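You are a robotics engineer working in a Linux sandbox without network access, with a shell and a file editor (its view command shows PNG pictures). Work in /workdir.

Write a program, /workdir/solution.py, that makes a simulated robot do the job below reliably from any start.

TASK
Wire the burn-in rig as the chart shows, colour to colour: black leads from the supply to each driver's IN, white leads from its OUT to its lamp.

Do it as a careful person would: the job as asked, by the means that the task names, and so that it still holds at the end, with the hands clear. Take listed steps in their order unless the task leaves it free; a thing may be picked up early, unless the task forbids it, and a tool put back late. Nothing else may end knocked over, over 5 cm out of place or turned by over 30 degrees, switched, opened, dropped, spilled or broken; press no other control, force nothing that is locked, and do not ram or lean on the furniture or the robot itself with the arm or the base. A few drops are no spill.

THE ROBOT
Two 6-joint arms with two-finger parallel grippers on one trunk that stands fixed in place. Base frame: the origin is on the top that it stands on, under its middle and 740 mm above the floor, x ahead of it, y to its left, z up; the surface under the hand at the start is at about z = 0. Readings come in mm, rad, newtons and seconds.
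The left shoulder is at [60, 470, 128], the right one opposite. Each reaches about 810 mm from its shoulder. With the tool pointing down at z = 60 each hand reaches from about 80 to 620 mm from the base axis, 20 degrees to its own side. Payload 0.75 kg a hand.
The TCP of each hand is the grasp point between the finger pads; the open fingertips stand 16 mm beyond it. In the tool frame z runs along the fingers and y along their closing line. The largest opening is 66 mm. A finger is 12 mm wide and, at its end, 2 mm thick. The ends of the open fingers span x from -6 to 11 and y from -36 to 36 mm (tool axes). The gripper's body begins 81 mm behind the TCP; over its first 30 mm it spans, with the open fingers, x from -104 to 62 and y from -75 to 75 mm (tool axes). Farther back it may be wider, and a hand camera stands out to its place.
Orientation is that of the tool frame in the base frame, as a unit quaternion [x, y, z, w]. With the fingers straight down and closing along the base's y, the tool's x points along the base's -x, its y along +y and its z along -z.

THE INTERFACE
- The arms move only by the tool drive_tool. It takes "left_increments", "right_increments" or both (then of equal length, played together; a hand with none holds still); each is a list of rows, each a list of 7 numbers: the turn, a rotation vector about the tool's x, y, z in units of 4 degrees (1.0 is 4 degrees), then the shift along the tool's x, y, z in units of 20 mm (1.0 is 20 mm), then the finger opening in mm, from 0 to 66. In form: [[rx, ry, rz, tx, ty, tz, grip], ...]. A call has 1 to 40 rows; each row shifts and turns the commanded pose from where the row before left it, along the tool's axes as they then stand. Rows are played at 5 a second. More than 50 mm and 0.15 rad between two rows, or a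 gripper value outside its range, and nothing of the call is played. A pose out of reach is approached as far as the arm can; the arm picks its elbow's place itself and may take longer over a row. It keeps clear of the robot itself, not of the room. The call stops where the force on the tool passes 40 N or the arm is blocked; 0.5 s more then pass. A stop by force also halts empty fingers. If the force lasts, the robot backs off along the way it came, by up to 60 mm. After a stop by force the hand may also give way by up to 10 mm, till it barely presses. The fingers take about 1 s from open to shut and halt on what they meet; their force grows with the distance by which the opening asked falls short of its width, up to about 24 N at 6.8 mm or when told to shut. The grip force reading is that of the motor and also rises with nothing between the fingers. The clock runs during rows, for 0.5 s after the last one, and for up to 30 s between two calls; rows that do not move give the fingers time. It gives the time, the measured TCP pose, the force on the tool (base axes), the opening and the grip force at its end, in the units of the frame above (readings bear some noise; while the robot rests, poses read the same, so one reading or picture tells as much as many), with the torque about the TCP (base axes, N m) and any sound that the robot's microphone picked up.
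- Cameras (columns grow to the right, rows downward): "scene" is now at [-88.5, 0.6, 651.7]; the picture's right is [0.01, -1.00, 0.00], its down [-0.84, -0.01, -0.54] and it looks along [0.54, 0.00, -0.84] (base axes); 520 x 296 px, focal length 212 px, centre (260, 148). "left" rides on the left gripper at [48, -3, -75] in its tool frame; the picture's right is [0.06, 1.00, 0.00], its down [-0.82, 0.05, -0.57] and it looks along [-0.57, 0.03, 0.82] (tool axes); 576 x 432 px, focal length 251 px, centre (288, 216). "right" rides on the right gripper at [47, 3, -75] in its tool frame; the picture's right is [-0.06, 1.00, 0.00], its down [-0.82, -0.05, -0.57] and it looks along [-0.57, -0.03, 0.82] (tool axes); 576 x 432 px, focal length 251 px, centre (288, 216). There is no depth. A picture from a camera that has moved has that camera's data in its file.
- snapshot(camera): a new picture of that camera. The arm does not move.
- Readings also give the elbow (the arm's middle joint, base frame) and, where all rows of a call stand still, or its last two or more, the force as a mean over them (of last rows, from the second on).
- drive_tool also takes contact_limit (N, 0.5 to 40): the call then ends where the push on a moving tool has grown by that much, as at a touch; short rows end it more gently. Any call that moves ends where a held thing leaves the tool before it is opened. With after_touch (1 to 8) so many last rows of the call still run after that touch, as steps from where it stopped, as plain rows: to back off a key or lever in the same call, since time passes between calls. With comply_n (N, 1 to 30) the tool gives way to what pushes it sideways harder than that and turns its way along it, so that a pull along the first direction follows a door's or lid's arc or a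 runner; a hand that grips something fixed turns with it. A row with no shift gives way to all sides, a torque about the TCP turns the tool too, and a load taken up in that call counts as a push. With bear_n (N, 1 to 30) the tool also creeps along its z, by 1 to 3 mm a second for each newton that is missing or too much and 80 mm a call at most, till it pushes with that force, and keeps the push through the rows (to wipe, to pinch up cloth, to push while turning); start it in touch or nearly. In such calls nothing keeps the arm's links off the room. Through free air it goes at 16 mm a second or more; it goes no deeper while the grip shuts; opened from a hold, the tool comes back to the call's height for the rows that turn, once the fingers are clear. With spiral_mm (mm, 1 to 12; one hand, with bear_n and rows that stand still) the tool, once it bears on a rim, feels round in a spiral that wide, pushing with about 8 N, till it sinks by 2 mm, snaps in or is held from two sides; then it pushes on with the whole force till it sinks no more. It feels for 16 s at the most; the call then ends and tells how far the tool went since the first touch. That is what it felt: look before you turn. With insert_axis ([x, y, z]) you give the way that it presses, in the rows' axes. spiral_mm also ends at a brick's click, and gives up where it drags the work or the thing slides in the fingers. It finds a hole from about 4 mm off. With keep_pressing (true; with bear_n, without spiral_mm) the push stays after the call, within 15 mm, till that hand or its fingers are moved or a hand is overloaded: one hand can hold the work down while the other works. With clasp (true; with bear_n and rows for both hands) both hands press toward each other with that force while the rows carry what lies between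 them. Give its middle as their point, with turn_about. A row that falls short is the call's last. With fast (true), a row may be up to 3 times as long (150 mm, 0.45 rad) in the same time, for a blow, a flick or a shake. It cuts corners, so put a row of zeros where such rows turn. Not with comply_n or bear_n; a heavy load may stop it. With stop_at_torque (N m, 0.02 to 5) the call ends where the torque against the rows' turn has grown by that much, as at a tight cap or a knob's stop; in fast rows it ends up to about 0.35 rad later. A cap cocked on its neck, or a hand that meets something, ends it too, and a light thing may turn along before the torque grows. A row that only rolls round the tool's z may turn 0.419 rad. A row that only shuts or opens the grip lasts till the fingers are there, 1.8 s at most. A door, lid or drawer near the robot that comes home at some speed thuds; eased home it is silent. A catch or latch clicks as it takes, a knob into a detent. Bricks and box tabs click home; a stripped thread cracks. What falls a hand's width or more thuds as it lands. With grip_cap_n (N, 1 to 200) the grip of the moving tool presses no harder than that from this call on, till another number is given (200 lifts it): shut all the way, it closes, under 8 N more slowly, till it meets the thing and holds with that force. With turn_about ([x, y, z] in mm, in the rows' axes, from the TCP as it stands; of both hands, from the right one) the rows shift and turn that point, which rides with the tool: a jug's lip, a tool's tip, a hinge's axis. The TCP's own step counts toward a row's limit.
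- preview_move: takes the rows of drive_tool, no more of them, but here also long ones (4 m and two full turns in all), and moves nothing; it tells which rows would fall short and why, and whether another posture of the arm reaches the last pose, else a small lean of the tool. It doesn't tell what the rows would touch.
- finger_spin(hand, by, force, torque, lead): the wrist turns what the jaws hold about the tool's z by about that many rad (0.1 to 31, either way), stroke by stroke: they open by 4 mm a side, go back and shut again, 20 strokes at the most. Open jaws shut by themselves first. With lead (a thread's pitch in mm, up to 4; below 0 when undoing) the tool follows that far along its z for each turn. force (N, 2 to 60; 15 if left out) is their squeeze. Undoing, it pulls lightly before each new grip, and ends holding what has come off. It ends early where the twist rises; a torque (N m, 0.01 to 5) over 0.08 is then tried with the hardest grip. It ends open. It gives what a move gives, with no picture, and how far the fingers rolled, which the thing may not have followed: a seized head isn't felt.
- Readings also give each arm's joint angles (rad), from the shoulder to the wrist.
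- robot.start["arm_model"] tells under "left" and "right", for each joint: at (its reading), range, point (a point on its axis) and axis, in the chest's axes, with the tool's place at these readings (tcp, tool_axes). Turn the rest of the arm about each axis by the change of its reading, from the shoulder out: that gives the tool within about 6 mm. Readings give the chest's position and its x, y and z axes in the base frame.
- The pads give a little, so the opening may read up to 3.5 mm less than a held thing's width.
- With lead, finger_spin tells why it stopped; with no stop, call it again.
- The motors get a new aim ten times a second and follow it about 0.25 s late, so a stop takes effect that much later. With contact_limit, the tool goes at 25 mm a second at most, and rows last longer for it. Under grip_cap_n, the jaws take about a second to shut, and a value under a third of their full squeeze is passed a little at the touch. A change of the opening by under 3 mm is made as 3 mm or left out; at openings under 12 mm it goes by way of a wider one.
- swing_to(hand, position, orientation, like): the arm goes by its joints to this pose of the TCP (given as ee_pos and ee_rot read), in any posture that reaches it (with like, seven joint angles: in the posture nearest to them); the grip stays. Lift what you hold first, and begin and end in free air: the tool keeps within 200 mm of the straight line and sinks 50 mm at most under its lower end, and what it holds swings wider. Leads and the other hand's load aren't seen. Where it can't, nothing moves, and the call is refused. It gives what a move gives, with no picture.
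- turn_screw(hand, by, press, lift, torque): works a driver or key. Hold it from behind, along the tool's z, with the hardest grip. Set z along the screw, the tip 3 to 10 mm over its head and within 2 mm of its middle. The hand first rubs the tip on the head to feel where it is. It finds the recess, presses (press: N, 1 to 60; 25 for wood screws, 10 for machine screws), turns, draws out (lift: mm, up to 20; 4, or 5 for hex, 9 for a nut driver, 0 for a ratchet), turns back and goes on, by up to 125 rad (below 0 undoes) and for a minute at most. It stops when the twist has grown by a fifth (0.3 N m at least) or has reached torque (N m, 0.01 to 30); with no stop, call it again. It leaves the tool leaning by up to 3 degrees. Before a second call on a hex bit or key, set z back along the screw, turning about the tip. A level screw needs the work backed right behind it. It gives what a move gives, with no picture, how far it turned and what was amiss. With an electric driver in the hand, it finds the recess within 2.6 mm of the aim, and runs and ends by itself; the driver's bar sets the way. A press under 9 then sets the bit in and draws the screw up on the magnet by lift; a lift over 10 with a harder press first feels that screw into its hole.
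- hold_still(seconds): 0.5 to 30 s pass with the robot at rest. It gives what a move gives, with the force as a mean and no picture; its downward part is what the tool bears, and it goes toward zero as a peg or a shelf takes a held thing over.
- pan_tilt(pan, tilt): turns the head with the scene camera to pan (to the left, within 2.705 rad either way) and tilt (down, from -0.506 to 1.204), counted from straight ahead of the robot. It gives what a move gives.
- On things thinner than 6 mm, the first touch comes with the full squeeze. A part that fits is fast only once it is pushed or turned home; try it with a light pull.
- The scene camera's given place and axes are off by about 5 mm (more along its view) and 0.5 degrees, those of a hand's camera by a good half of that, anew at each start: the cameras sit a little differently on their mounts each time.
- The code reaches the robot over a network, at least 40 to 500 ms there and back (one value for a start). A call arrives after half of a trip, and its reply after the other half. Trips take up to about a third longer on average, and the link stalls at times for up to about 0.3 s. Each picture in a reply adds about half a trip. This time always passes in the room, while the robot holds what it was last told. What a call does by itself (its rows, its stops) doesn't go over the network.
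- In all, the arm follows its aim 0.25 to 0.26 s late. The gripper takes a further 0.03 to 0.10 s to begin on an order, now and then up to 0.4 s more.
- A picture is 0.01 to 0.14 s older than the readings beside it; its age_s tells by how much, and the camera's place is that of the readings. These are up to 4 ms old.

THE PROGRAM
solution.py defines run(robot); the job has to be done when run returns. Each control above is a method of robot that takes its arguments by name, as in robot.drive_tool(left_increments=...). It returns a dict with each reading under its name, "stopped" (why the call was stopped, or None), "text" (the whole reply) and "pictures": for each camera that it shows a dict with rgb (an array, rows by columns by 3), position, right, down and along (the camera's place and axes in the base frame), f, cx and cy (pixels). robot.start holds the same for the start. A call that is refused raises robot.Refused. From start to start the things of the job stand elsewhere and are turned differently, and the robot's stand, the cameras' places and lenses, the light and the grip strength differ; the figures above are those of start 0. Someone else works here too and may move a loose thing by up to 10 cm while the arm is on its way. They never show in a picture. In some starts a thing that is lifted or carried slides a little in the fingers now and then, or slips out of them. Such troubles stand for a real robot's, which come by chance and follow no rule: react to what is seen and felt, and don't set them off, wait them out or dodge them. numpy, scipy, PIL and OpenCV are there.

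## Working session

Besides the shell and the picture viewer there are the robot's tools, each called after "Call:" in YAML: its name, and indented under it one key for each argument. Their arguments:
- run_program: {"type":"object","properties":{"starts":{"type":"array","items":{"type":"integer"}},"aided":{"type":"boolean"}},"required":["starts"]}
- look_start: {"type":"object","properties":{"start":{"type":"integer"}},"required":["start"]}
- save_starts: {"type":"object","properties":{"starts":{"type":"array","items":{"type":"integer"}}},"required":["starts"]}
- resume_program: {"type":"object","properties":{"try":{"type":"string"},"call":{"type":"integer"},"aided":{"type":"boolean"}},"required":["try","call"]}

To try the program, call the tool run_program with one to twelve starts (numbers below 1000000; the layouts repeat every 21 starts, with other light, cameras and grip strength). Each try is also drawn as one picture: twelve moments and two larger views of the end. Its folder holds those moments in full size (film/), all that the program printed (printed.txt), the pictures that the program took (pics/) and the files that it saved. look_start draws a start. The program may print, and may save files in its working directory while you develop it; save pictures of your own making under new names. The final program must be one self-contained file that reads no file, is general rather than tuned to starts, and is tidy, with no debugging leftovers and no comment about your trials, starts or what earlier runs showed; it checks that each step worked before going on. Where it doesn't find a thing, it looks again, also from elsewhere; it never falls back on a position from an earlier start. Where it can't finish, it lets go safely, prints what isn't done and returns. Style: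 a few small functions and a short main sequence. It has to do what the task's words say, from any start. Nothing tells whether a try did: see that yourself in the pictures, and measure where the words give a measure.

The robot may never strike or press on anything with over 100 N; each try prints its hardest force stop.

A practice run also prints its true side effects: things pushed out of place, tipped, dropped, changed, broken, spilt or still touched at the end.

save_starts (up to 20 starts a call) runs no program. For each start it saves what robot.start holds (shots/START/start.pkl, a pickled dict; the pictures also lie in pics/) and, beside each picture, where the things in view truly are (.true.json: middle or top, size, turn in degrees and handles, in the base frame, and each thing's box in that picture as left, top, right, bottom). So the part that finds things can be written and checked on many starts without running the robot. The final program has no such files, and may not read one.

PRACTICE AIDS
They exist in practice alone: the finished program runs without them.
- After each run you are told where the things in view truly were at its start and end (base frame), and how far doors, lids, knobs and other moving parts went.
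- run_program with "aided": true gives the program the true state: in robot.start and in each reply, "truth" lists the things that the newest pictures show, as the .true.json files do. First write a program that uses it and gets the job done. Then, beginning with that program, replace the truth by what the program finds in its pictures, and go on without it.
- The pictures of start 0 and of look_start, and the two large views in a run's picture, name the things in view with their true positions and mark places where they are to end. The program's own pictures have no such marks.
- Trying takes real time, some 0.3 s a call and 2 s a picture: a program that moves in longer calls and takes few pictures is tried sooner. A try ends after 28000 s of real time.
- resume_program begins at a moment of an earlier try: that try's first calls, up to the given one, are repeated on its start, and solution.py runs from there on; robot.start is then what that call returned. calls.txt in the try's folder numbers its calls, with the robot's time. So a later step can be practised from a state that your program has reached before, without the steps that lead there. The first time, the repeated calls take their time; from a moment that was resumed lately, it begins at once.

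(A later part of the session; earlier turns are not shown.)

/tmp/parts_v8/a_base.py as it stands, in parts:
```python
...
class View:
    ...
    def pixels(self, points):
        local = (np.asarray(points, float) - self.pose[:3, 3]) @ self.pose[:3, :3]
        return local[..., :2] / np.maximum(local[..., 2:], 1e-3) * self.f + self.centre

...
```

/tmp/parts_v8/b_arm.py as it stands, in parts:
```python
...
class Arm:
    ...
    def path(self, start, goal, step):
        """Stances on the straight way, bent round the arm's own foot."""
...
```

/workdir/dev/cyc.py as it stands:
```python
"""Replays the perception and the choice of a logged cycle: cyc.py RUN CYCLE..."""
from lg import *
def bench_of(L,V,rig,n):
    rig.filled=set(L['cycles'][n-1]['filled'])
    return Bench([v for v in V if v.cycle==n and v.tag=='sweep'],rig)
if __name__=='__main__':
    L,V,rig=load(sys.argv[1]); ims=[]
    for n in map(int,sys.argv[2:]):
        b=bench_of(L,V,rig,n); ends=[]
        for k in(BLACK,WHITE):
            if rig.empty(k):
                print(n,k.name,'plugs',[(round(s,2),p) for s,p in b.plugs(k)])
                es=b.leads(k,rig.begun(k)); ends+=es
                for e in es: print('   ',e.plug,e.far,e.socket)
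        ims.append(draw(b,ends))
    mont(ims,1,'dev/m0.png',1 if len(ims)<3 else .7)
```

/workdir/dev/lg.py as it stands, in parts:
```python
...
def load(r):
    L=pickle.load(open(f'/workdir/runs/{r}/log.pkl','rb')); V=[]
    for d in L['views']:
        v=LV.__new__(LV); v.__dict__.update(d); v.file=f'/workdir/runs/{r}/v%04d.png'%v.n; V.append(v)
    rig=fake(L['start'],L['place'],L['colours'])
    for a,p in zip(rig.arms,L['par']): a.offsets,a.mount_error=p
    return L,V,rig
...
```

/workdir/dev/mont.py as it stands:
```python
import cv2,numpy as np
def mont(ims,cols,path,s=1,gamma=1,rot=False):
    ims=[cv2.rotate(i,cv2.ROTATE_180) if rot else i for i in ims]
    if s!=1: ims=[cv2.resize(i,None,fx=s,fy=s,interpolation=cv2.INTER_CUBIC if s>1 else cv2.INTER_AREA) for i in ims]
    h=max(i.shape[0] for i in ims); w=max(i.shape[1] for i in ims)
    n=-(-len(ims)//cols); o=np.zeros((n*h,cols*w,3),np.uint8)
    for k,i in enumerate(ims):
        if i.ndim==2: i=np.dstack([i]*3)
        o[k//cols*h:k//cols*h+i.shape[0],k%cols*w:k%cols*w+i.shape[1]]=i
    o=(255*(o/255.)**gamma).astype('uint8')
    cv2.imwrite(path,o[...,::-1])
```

View /workdir/dev/m0.png

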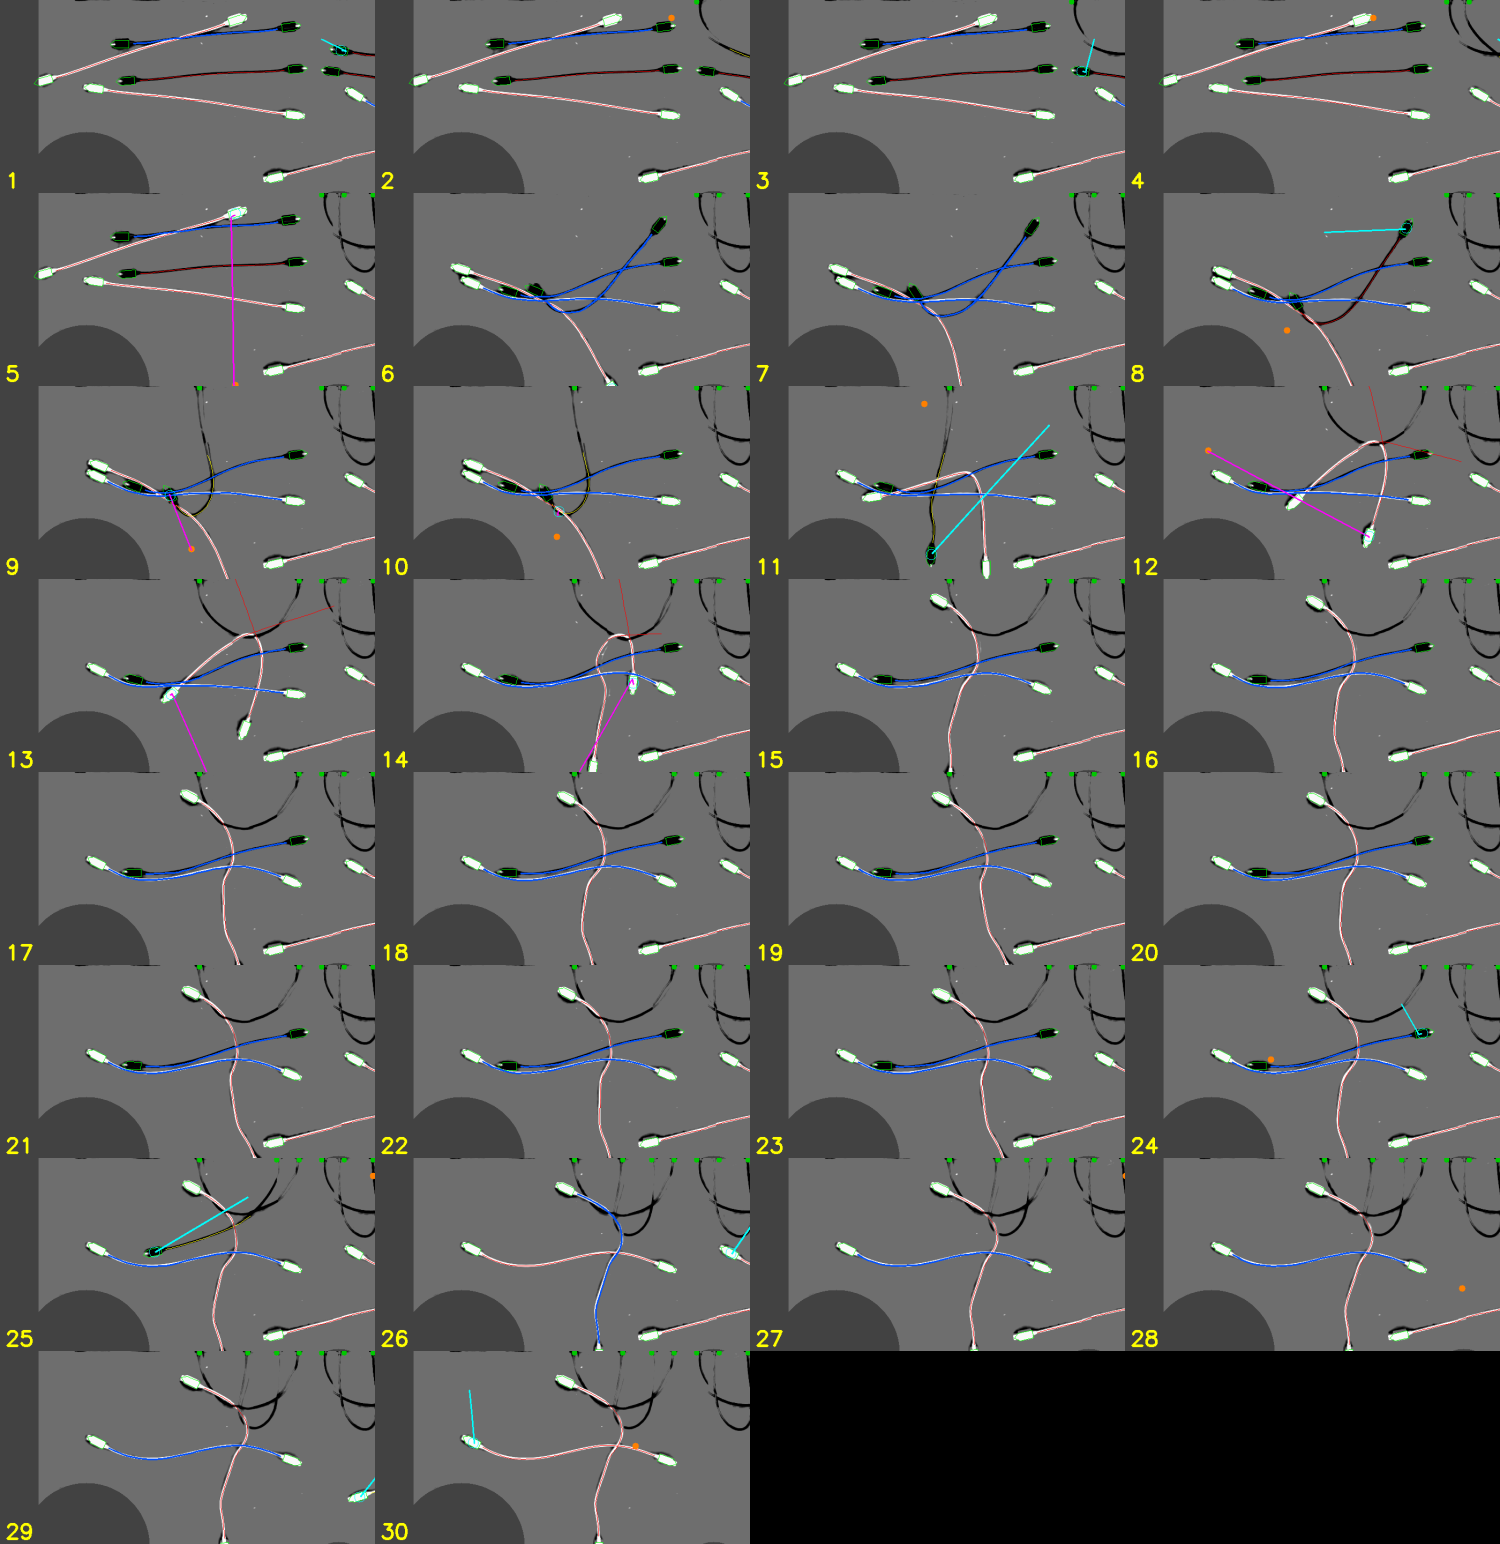

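```bash
cd /workdir && cat dev/benches.py; sed -n "/== cycle 5 /,/== cycle 14 /p" runs/037_start52/detail.txt | cut -c1-200
```

```text
import sys,glob; sys.path.insert(0,'/workdir/dev')
from mont import *
r=sys.argv[1]; part=sys.argv[2]
sl={'l':np.s_[:360,100:800],'r':np.s_[:360,560:1260],'m':np.s_[:360,330:1030],'a':np.s_[:430,100:1260]}[part]
ks=[k for a in sys.argv[3:] for k in (range(int(a.split('-')[0]),int(a.split('-')[-1])+1))]
ims=[]
for k in ks:
    im=cv2.imread(f'runs/{r}/bench%02d.png'%k)[sl][:,:,::-1].copy(); cv2.putText(im,str(k),(10,im.shape[0]-10),0,1.3,(255,255,0),3); ims.append(im)
n=len(ims); w=ims[0].shape[1]; cols=(2 if n<=4 else 3 if n<=9 else 4) if w<800 else (2 if n<=8 else 3)
mont(ims,cols,'dev/m0.png',min(1,1500/cols/w))
== cycle 5 filled 4 t 406.6 call 332 real 362
  leads black 4 []
  leads white 8 []
  pile white [-39.1 140.3] on black [-51.5  40. ]
  job l white plug [-39.1 140.3 -71.1] lean 12.0 -> shift [-359.5  142.9 -120.3    6. ]
   close [-1.6  1.  -2.2] crowding 0.12
   held 12.8 off [ 1.2  0.2 -0.3 -0.2  0.1  0. ]
== cycle 6 filled 4 t 565.8 call 377 real 416
  leads black 4 []
  leads white 8 []
   height [-143.9  117.1] [-184.8  328.3   71.8] -2.6
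   height [-143.9  117.1] [-61.4  49.4 321.7] -1.3
   height [-202.2  268.2] [-144.   416.4   71.5] 8.2
   height [-202.2  268.2] [-169.8  397.8   66.9] -0.4
  pile black [-61.4  49.4] on black [-184.8  328.3]
  pile white [-144.   416.4] on black [-184.8  328.3]
  pile white [-144.   416.4] on black [-61.4  49.4]
  pile black [-61.4  49.4] on white [-169.8  397.8]
  pile white [-144.   416.4] on white [-169.8  397.8]
  job l white plug [-366.6  136.2 -148.9] lean 0.0 -> shift [-385.2  177.6 -135.3    0. ]
   close [ 3.6 -0.7  0. ] crowding 0.00
   held 12.8 off [ 0.3 -0.3  0.3  0.2  0.   0. ]
== cycle 7 filled 4 t 654.9 call 440 real 463
  leads black 4 []
  leads white 8 []
   height [-198.4  265.3] [-185.6  330.4   69.9] 0.6
   height [-198.4  265.3] [-65.2  53.1 326.2] 6.4
   height [-204.9  271.7] [-170.2  397.7   65.5] -0.7
   height [-204.9  271.7] [-145.3  410.8   70. ] 6.1
  pile black [-65.2  53.1] on black [-185.6  330.4]
  pile white [-145.3  410.8] on black [-185.6  330.4]
  pile black [-65.2  53.1] on white [-170.2  397.7]
  pile white [-145.3  410.8] on black [-65.2  53.1]
  pile white [-145.3  410.8] on white [-170.2  397.7]
  job l white plug [-396.7  177.5 -167. ] lean 0.0 -> shift [-395.4  138.9 -132.6    0. ]
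   close [ 3.9 -0.9 -0.8] crowding 0.00
   held 12.8 off [-1.1 -0.2  0.9 -1.   0.1  0.3]
== cycle 8 filled 4 t 744.8 call 504 real 509
  leads black 4 []
  leads white 8 []
   height [-142.9  106.3] [-187.8  330.4   69.3] -2.2
   height [-142.9  106.3] [-66.7  55.  328.1] -1.6
   height [-205.2  280.2] [-150.1  394.    68.9] 5.7
   height [-205.2  280.2] [-215.8   32.3  263. ] nan
  pile white [-150.1  394. ] on black [-187.8  330.4]
  pile black [-66.7  55. ] on white [-215.8   32.3]
  pile white [-150.1  394. ] on white [-215.8   32.3]
  job l black plug [-66.7  55.  -31.9] lean 0.0 -> 207 [-75 207   0   0]
   close [-2.7  1.  -2.2] crowding 0.02
   held 12.8 off [-0.5  0.5  0.1 -0.  -0.2  0.2]
   in hand [-2.8 -0.  11.1] -> [-2.6  0.1 11.1] pitch 1 gap 12.8 hole [ 0.   0.  -0.2]
   felt 1.0
   press True 10.6 [-0.8, 1.5, -5.8]
== cycle 9 filled 5 t 860.9 call 586 real 583
  leads black 3 [207]
  leads white 8 []
   height [-206.1  278.2] [-215.9   32.4  262.9] nan
   height [-206.1  278.2] [-150.4  392.4   67.7] nan
  pile white [-150.4  392.4] on black [-188.3  329.4]
  pile white [-150.4  392.4] on white [-215.9   32.4]
  job l black plug [-205.1  262.5 -146.1] lean 0.0 -> shift [-307.1  222.6   -3.3    0. ]
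   close [-1.2 -2.3 -0.8] crowding 0.39
   held 16.8 off [ 1.3  0.1  3.   0.2 -0.2  0.5]
  TROUBLE in check_hold : the left hand holds 16.8 mm and not 14
== cycle 10 filled 5 t 940.8 call 641 real 647
  leads black 3 [207]
  leads white 8 []
   height [-204.8  281.3] [-149.9  392.6   68.5] nan
   height [-204.8  281.3] [-215.7   31.4  262.8] nan
  pile white [-149.9  392.6] on black [-129.1   26.4]
  pile white [-149.9  392.6] on white [-215.7   31.4]
  job l black cable [-236.   236.4 -128.5] lean 0.0 -> shift [-243.   238.3   12.2    0. ]
   close [-0.7  0.6  0. ] crowding 0.02
   held 3.5 off [-0.4 -2.2  2.  -0.1  0.2  0.7]
== cycle 11 filled 5 t 1026.9 call 698 real 710
  leads black 3 [207]
  leads white 8 []
   height [-203.2  317.5] [-215.9   31.4  263. ] -0.5
   height [-203.2  317.5] [-340.8  138.5  182. ] 14.2
  pile white [-340.8  138.5] on black [-129.1   26.5]
  pile white [-340.8  138.5] on white [-215.9   31.4]
  job l black plug [-315.3  241.7 -187.5] lean -6.0 -> 21 [-75  21   0   0]
   close [-2.2 -1.5  3. ] crowding 0.00
   held 12.8 off [ 0.2 -2.6  1.   0.  -0.6  0.9]
   in hand [-2.5 -0.  12.5] -> [-1.2  0.3 11.6] pitch -1 gap 12.8 hole [0.  0.5 0.1]
   felt 1.2
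   press True 10.3 [4.3, -4.6, 3.9]
== cycle 12 filled 6 t 1150.0 call 779 real 811
  leads black 2 []
  leads white 8 []
   height [-200.3  243. ] [-171.8  395.9   62.6] -1.0
   height [-200.3  243. ] [-216.6  260.7  132.4] 3.7
   height [-206.6  100.7] [-171.8  395.9   62.6] 0.1
   height [-206.6  100.7] [-281.4  124.2  161.4] 2.7
   height [-105.6  100. ] [-216.6  260.7  132.4] nan
   height [-105.6  100. ] [-281.4  124.2  161.4] nan
  pile white [-216.6  260.7] on black [-188.7  329.4]
  pile white [-281.4  124.2] on black [-188.7  329.4]
  pile white [-216.6  260.7] on white [-171.8  395.9]
  pile white [-281.4  124.2] on white [-171.8  395.9]
  job l white plug [-281.4  124.2  -18.6] lean 0.0 -> shift [-122.5  425.9  -54.1    0. ]
   close [ 2.9 -1.3 -5.2] crowding 0.00
   held 15.7 off [ 0.9 -1.5  0.5 -0.   0.4 -0.2]
  TROUBLE in check_hold : the left hand holds 15.7 mm and not 14
== cycle 13 filled 6 t 1241.3 call 850 real 864
  leads black 2 []
  leads white 8 []
   height [-207.6   98.3] [-171.7  395.9   62.4] 0.5
   height [-207.6   98.3] [-279.9  122.8  160. ] nan
   height [-200.6  243. ] [-171.7  395.9   62.4] -0.1
   height [-200.6  243. ] [-216.3  260.2  132. ] 3.7
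   height [-99.8 104.6] [-279.9  122.8  160. ] nan
   height [-99.8 104.6] [-216.3  260.2  132. ] nan
  pile white [-279.9  122.8] on black [-188.7  327.6]
  pile white [-216.3  260.2] on black [-188.7  327.6]
  pile white [-216.3  260.2] on white [-171.7  395.9]
  job l white plug [-216.3  260.2  -48. ] lean 0.0 -> shift [-398.   181.4  -34.8    0. ]
   close [1.4 0.9 0.8] crowding 0.12
   held 12.8 off [ 0.6 -0.3  0.3  0.1  0.3 -0.1]
== cycle 14 filled 6 t 1338.0 call 922 real 931
```

```bash
cd /workdir && python3 dev/benches.py 037_start52 l 5 6 8 10; cp dev/m0.png dev/m1.png; sed -n "/== cycle 5 /,/== cycle 6 /p" runs/037_start52/fine.txt | cut -c1-200 | grep -v "sweep\|park"; python3 dev/opt.py 037_start52 5 -n 10; python3 - <<'E'
import pickle
L=pickle.load(open('/workdir/runs/037_start52/log.pkl','rb'))
print([(v['n'],v['tag'],v['side']) for v in L['views'] if v['cycle']==5])
E
```

```text
== cycle 5 filled 4 t 406.6 call 332 real 362
  leads black 4 []
  leads white 8 []
  pile white [-39.1 140.3] on black [-51.5  40. ]
  job l white plug [-39.1 140.3 -71.1] lean 12.0 -> shift [-359.5  142.9 -120.3    6. ]
     542.9 look_closely l [-38.3 140.2  97.4 -71.3  -0.1   0.1] 66.1 [-6.2, 5.9, 0.1]  
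   close [-1.6  1.  -2.2] crowding 0.12
     544.3 take_hold l [-43.7 141.3  89.7 -73.5   0.1  12. ] 24.4 [7.4, -7.0, 0.3]  
     545.9 take_hold l [-44.4 142.7  38.  -73.4   0.2  12.2] 24.4 [1.5, -0.6, 4.3]  
     547.9 take_hold l [-44.1 142.   20.2 -73.5   0.1  12. ] 24.4 [0.8, -1.2, 3.4]  
     548.8 take_hold l [-43.9 142.5  20.  -73.5   0.1  12. ] 24.4 [0.1, -0.5, 0.0]  
     551.0 take_hold l [-43.3 142.5  20.5 -73.5   0.1  12. ] 12.8 [-1.5, 0.3, -0.3]  
   held 12.8 off [ 1.2  0.2 -0.3 -0.2  0.1  0. ]
     557.0 do l [-358.1  141.8   21.  -120.4    0.1    6.1] 12.8 [0.8, -1.4, 5.3]  
     558.8 let_go l [-358.2  142.6   20.5 -120.4    0.     6. ] 23.8 [-0.4, -0.3, 5.0]  
     560.5 let_go l [-360.8  144.1  106.8 -120.4    0.3    6.1] 23.8 [0.2, -1.7, -6.6]  
     565.8 anchor l [-173.4  371.1  300.4    0.3   -0.2   -0.2] 66.1 [0.7, -0.4, 2.7]  
== cycle 6 filled 4 t 565.8 call 377 real 416
cycle 5
    3.6 [-39. 140. 289.] l white plug shift [-359.  140.]
    4.2 [-152.  496.  106.] l white plug shift [-72. 476.]
    4.5 [-130.   27.  275.] l black plug shift [-190.  -13.]
    6.0 [-130.   27.  275.] l black cable shift [-190.  -13.]
    6.8 [-39. 140. 289.] l white cable shift [-99. 100.]
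    7.2 [-152.  496.  106.] l white cable shift [-72. 476.]
    9.7 [-152.  340.   93.] l black plug shift [-392.  180.]
   17.5 [-130.   27.  275.] l black plug 21 [-133.  287.]
   17.8 [-130.   27.  275.] l black plug 63 [-145.  324.]
   17.9 [-152.  340.   93.] l black plug 207 [-144.    1.]
[(86, 'sweep', 'left'), (87, 'sweep', 'left'), (88, 'sweep', 'left'), (89, 'sweep', 'left'), (90, 'sweep', 'left'), (91, 'sweep', 'left'), (92, 'sweep', 'left'), (93, 'sweep', 'right'), (94, 'sweep', 'right'), (95, 'sweep', 'right'), (96, 'sweep', 'right'), (97, 'sweep', 'right'), (98, 'sweep', 'right'), (99, 'sweep', 'right'), (100, 'look_closely', 'left')]
```

View /workdir/dev/m1.png

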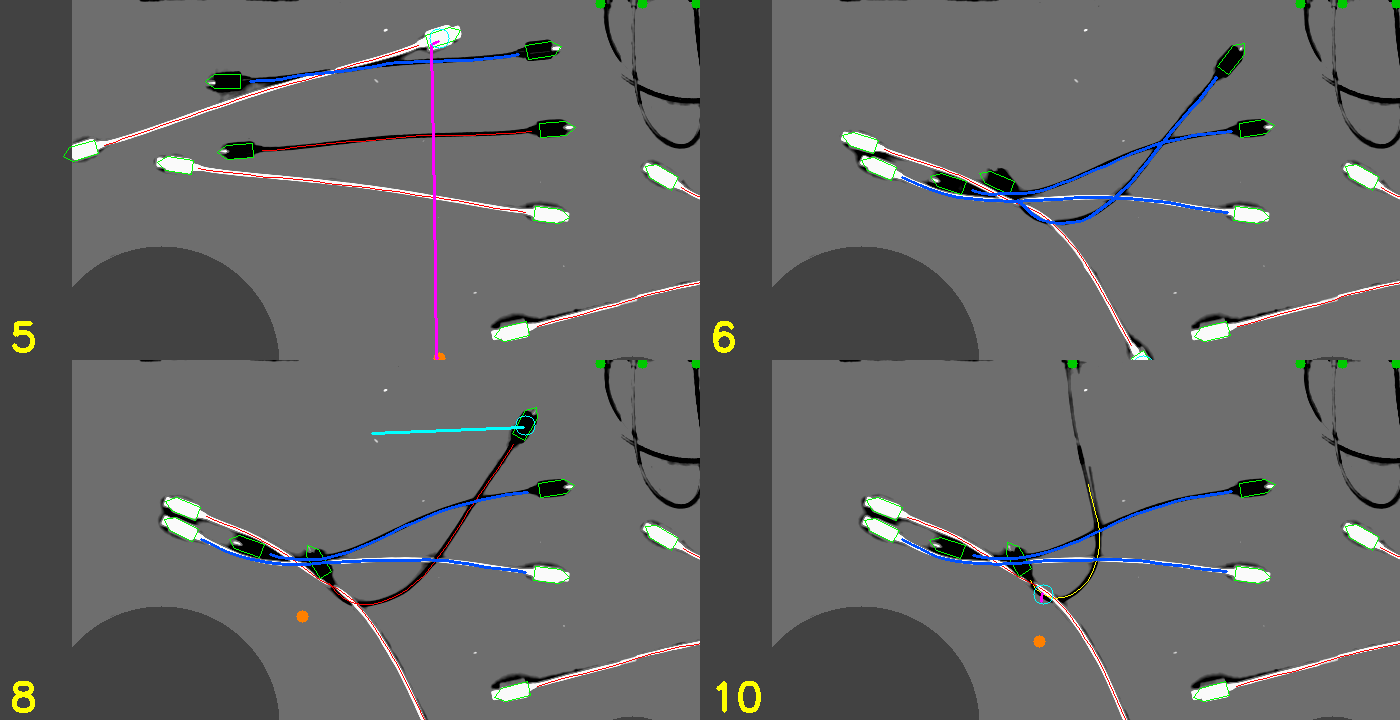

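```bash
cd /workdir && python3 -c "
import cv2,numpy as np
ims=[cv2.imread('runs/037_start52/v%04d.png'%n) for n in (88,89,100,103,104,105)]
cv2.imwrite('dev/m2.png',np.vstack([np.hstack(ims[:3]),np.hstack(ims[3:])]))
"
```

```text
(no output)
```

View /workdir/dev/m2.png

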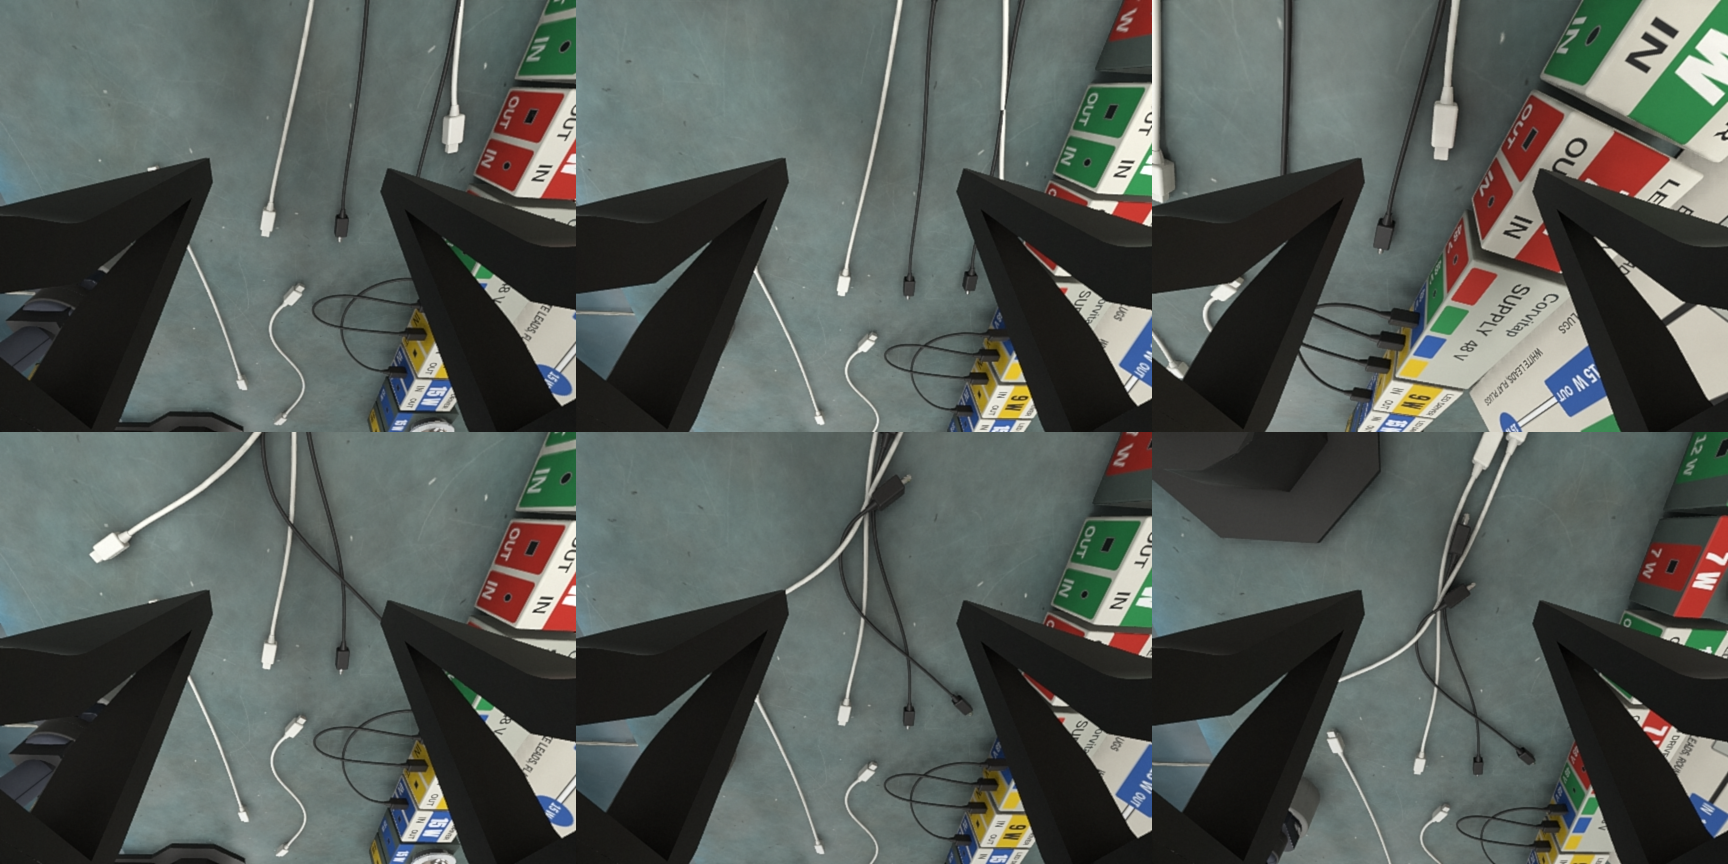

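```bash
cd /workdir && python3 - <<'E'
import sys; sys.path.insert(0,'dev')
from lg import *
L,V,rig=load('037_start52')
import cv2
out=[]
for c in (1,5):
  for v in [v for v in V if v.cycle==c and v.side=='left' and v.tag=='sweep'][3:6]:
    p=v.pixels([-72,247,3]); print(p)
    M=np.float32([[8,0,200-8*p[0]],[0,8,300-8*p[1]]])
    out.append(cv2.warpAffine(v.rgb,M,(400,600),flags=cv2.INTER_CUBIC)[:,:,::-1])
cv2.imwrite('dev/m2.png',np.vstack([np.hstack(out[:3]),np.hstack(out[3:])]))
E
```

```text
[427.1 107.3]
[402.4 193.1]
[386.8 262.1]
[427.5 105.5]
[403.6 193. ]
[386.6 261.2]
```

View /workdir/dev/m2.png

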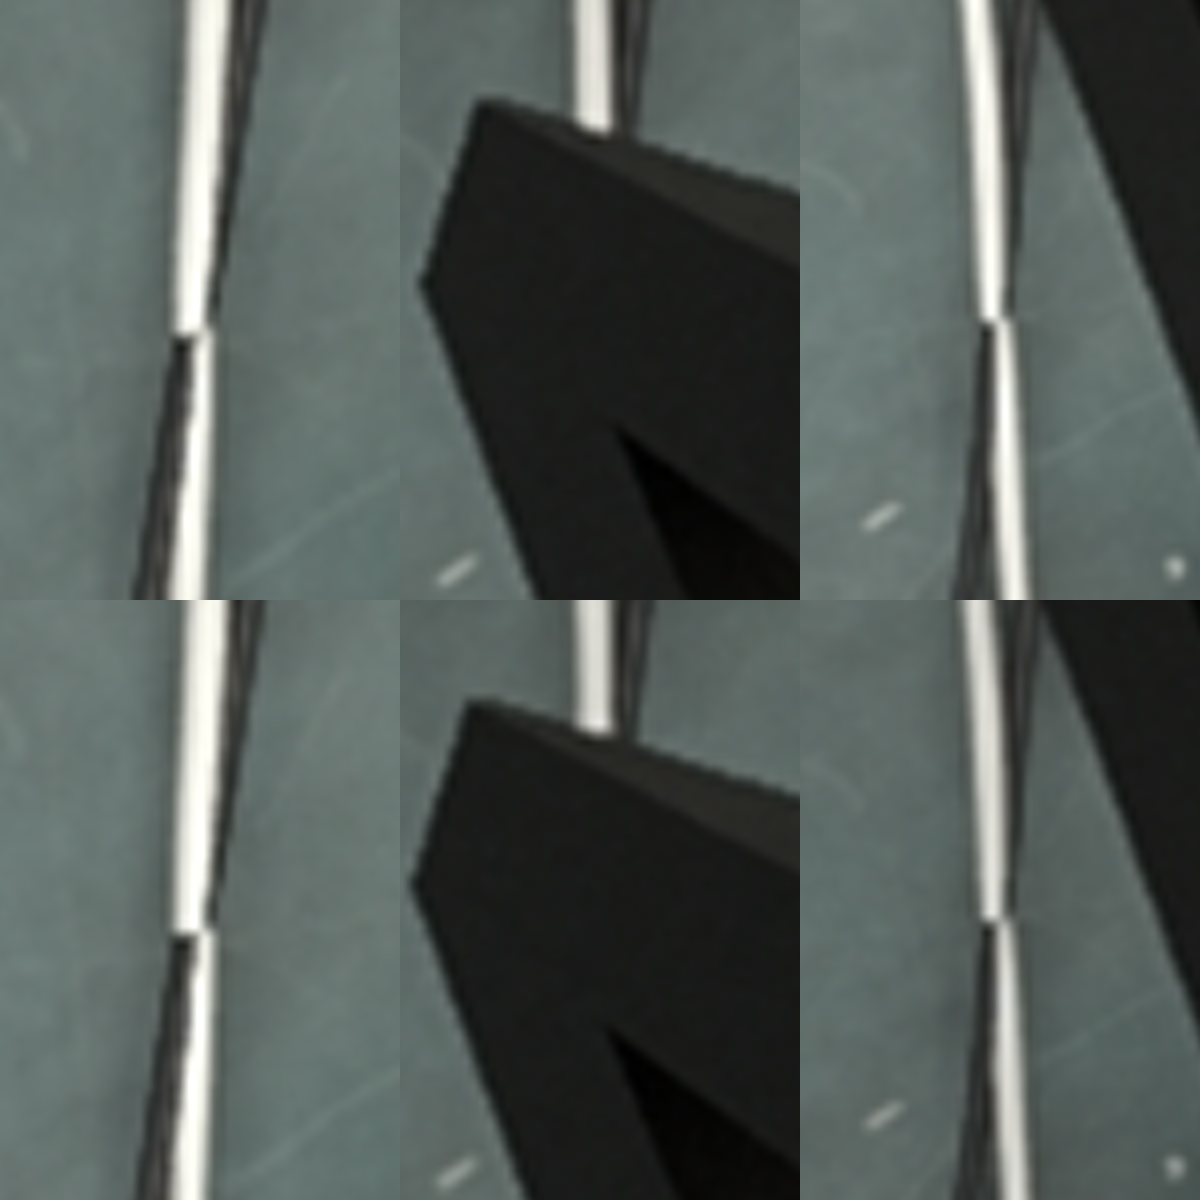

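```bash
cd /workdir && python3 - <<'E'
import sys; sys.path.insert(0,'dev')
from mont import *
ims=[]
for k in range(31,60):
    im=cv2.imread('runs/037_start52/bench%02d.png'%k)[:460,100:760,::-1].copy(); cv2.putText(im,str(k),(10,im.shape[0]-10),0,1.3,(255,255,0),3); ims.append(im)
mont(ims,5,'dev/m0.png',0.5)
E
grep -A0 "job\|TROUBLE\|== cycle\|heard" runs/037_start52/detail.txt | sed -n '/cycle 31 /,$p' | grep -v "^--" | cut -c1-130
```

```text
== cycle 31 filled 13 t 2954.0 call 2047 real 1848
  job l white plug [-194.   105.9 -105. ] lean 0.0 -> 249 [-75 249   0   0]
== cycle 32 filled 14 t 3047.9 call 2110 real 1900
  job l white plug [-65.3 226.3  75.2] lean -22.0 -> shift [-149.   445.9   63.3  -11. ]
== cycle 33 filled 14 t 3112.3 call 2156 real 1937
  job l white plug [-150.5  408.8  -71. ] lean 0.0 -> shift [-170.5  450.8  -88.6    0. ]
== cycle 34 filled 14 t 3182.8 call 2210 real 1968
  job l white plug [-181.4  239.4  -14. ] lean 0.0 -> shift [-383.4  199.1   10.5    0. ]
== cycle 35 filled 14 t 3252.8 call 2264 real 2002
  job l white plug [-342.   200.  -151.3] lean 0.0 -> shift [-400.2   80.7 -157.5    0. ]
  heard pop do
== cycle 36 filled 13 t 3346.0 call 2348 real 2050
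  job l white cable [-48.1 350.7  46. ] lean 0.0 -> shift [-130.7  402.5  130.7    0. ]
== cycle 37 filled 13 t 3432.2 call 2396 real 2086
  job l white plug [-148.6  439.1  103.6] lean 0.0 -> 403 [-75 403   0   0]
== cycle 38 filled 14 t 3525.9 call 2459 real 2141
  job l white plug [-347.3  114.8   38.8] lean 12.0 -> shift [-327.  -127.8   55.8    6. ]
  heard pop do
== cycle 39 filled 13 t 3611.7 call 2538 real 2195
  job l white plug [-23.6 353.4  14.2] lean -22.0 -> shift [-164.9  430.1  124.9  -11. ]
== cycle 40 filled 13 t 3695.2 call 2583 real 2225
  job l white plug [-158.7  414.1   89.4] lean 0.0 -> 403 [-75 403   0   0]
== cycle 41 filled 14 t 3789.7 call 2648 real 2298
  TROUBLE in advance : no lead can be taken hold of
== cycle 42 filled 14 t 3809.1 call 2678 real 2315
  job r white plug [-294.2  -67.8   40. ] lean 0.0 -> shift [-274.9 -329.6   70.4    0. ]
  heard pop, pop do
== cycle 43 filled 12 t 3915.4 call 2756 real 2364
  job r white plug [-276.7 -324.    72.3] lean 0.0 -> shift [-397.8 -325.6   54.1    0. ]
== cycle 44 filled 12 t 4040.7 call 2855 real 2420
  job l white plug [-93.7 231.1  22.4] lean 0.0 -> shift [-273.5  209.1   96.9    0. ]
== cycle 45 filled 12 t 4133.1 call 2911 real 2452
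  job l white plug [-177.6  -45.    82. ] lean 0.0 -> 319 [-75 319   0   0]
== cycle 46 filled 13 t 4245.5 call 2993 real 2503
  job l white plug [-224.3   68.   -98.9] lean 0.0 -> 159 [-75 159   0   0]
== cycle 47 filled 14 t 4349.5 call 3066 real 2550
  job l white plug [-275.7  212.9  -82. ] lean 0.0 -> shift [-397.2  214.1  -37.8    0. ]
== cycle 48 filled 14 t 4422.1 call 3120 real 2580
  job l white plug [-404.8  213.1  -36. ] lean 0.0 -> shift [-406.3  174.3  -39.3    0. ]
== cycle 49 filled 14 t 4496.1 call 3174 real 2608
  job l white plug [-410.   172.1  -32. ] lean 0.0 -> shift [-371.5  193.4  -40.4    0. ]
== cycle 50 filled 14 t 4569.1 call 3228 real 2635
  job l white plug [-374.2  192.4  -44.6] lean 0.0 -> shift [-395.9  153.5  -32.3    0. ]
== cycle 51 filled 14 t 4643.2 call 3284 real 2664
  job l white plug [-403.9  153.1  -28. ] lean 0.0 -> shift [-405.5  214.3  -35.2    0. ]
== cycle 52 filled 14 t 4715.5 call 3338 real 2692
  job l white plug [-412.5  213.   -32. ] lean 0.0 -> shift [-373.8  234.6  -51.2    0. ]
== cycle 53 filled 14 t 4789.6 call 3392 real 2719
  job l white plug [-378.6  233.5  -44. ] lean 0.0 -> shift [-400.2  174.7  -38.4    0. ]
== cycle 54 filled 14 t 4862.4 call 3446 real 2746
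  job l white plug [-408.2  175.8  -33.5] lean 0.0 -> shift [-369.7  197.1  -41.4    0. ]
== cycle 55 filled 14 t 4937.4 call 3502 real 2773
  job l white plug [-374.3  196.6  -36.5] lean 0.0 -> shift [-396.   157.6  -32.2    0. ]
== cycle 56 filled 14 t 5026.0 call 3586 real 2816
  job l white plug [-404.   158.4  -29. ] lean 0.0 -> shift [-405.6  219.6  -36.9    0. ]
== cycle 57 filled 14 t 5115.7 call 3640 real 2846
  job l white plug [-124.6  158.9   32.5] lean 0.0 -> 403 [-75 403   0   0]
== cycle 58 filled 15 t 5217.6 call 3711 real 2896
  job l white plug [-338.   271.8 -175.2] lean -22.0 -> shift [-294.7  230.3 -146.9  -11. ]
== cycle 59 filled 15 t 5284.9 call 3757 real 2921
  job l white plug [-300.4  233.2 -148. ] lean 0.0 -> 249 [-75 249   0   0]
```

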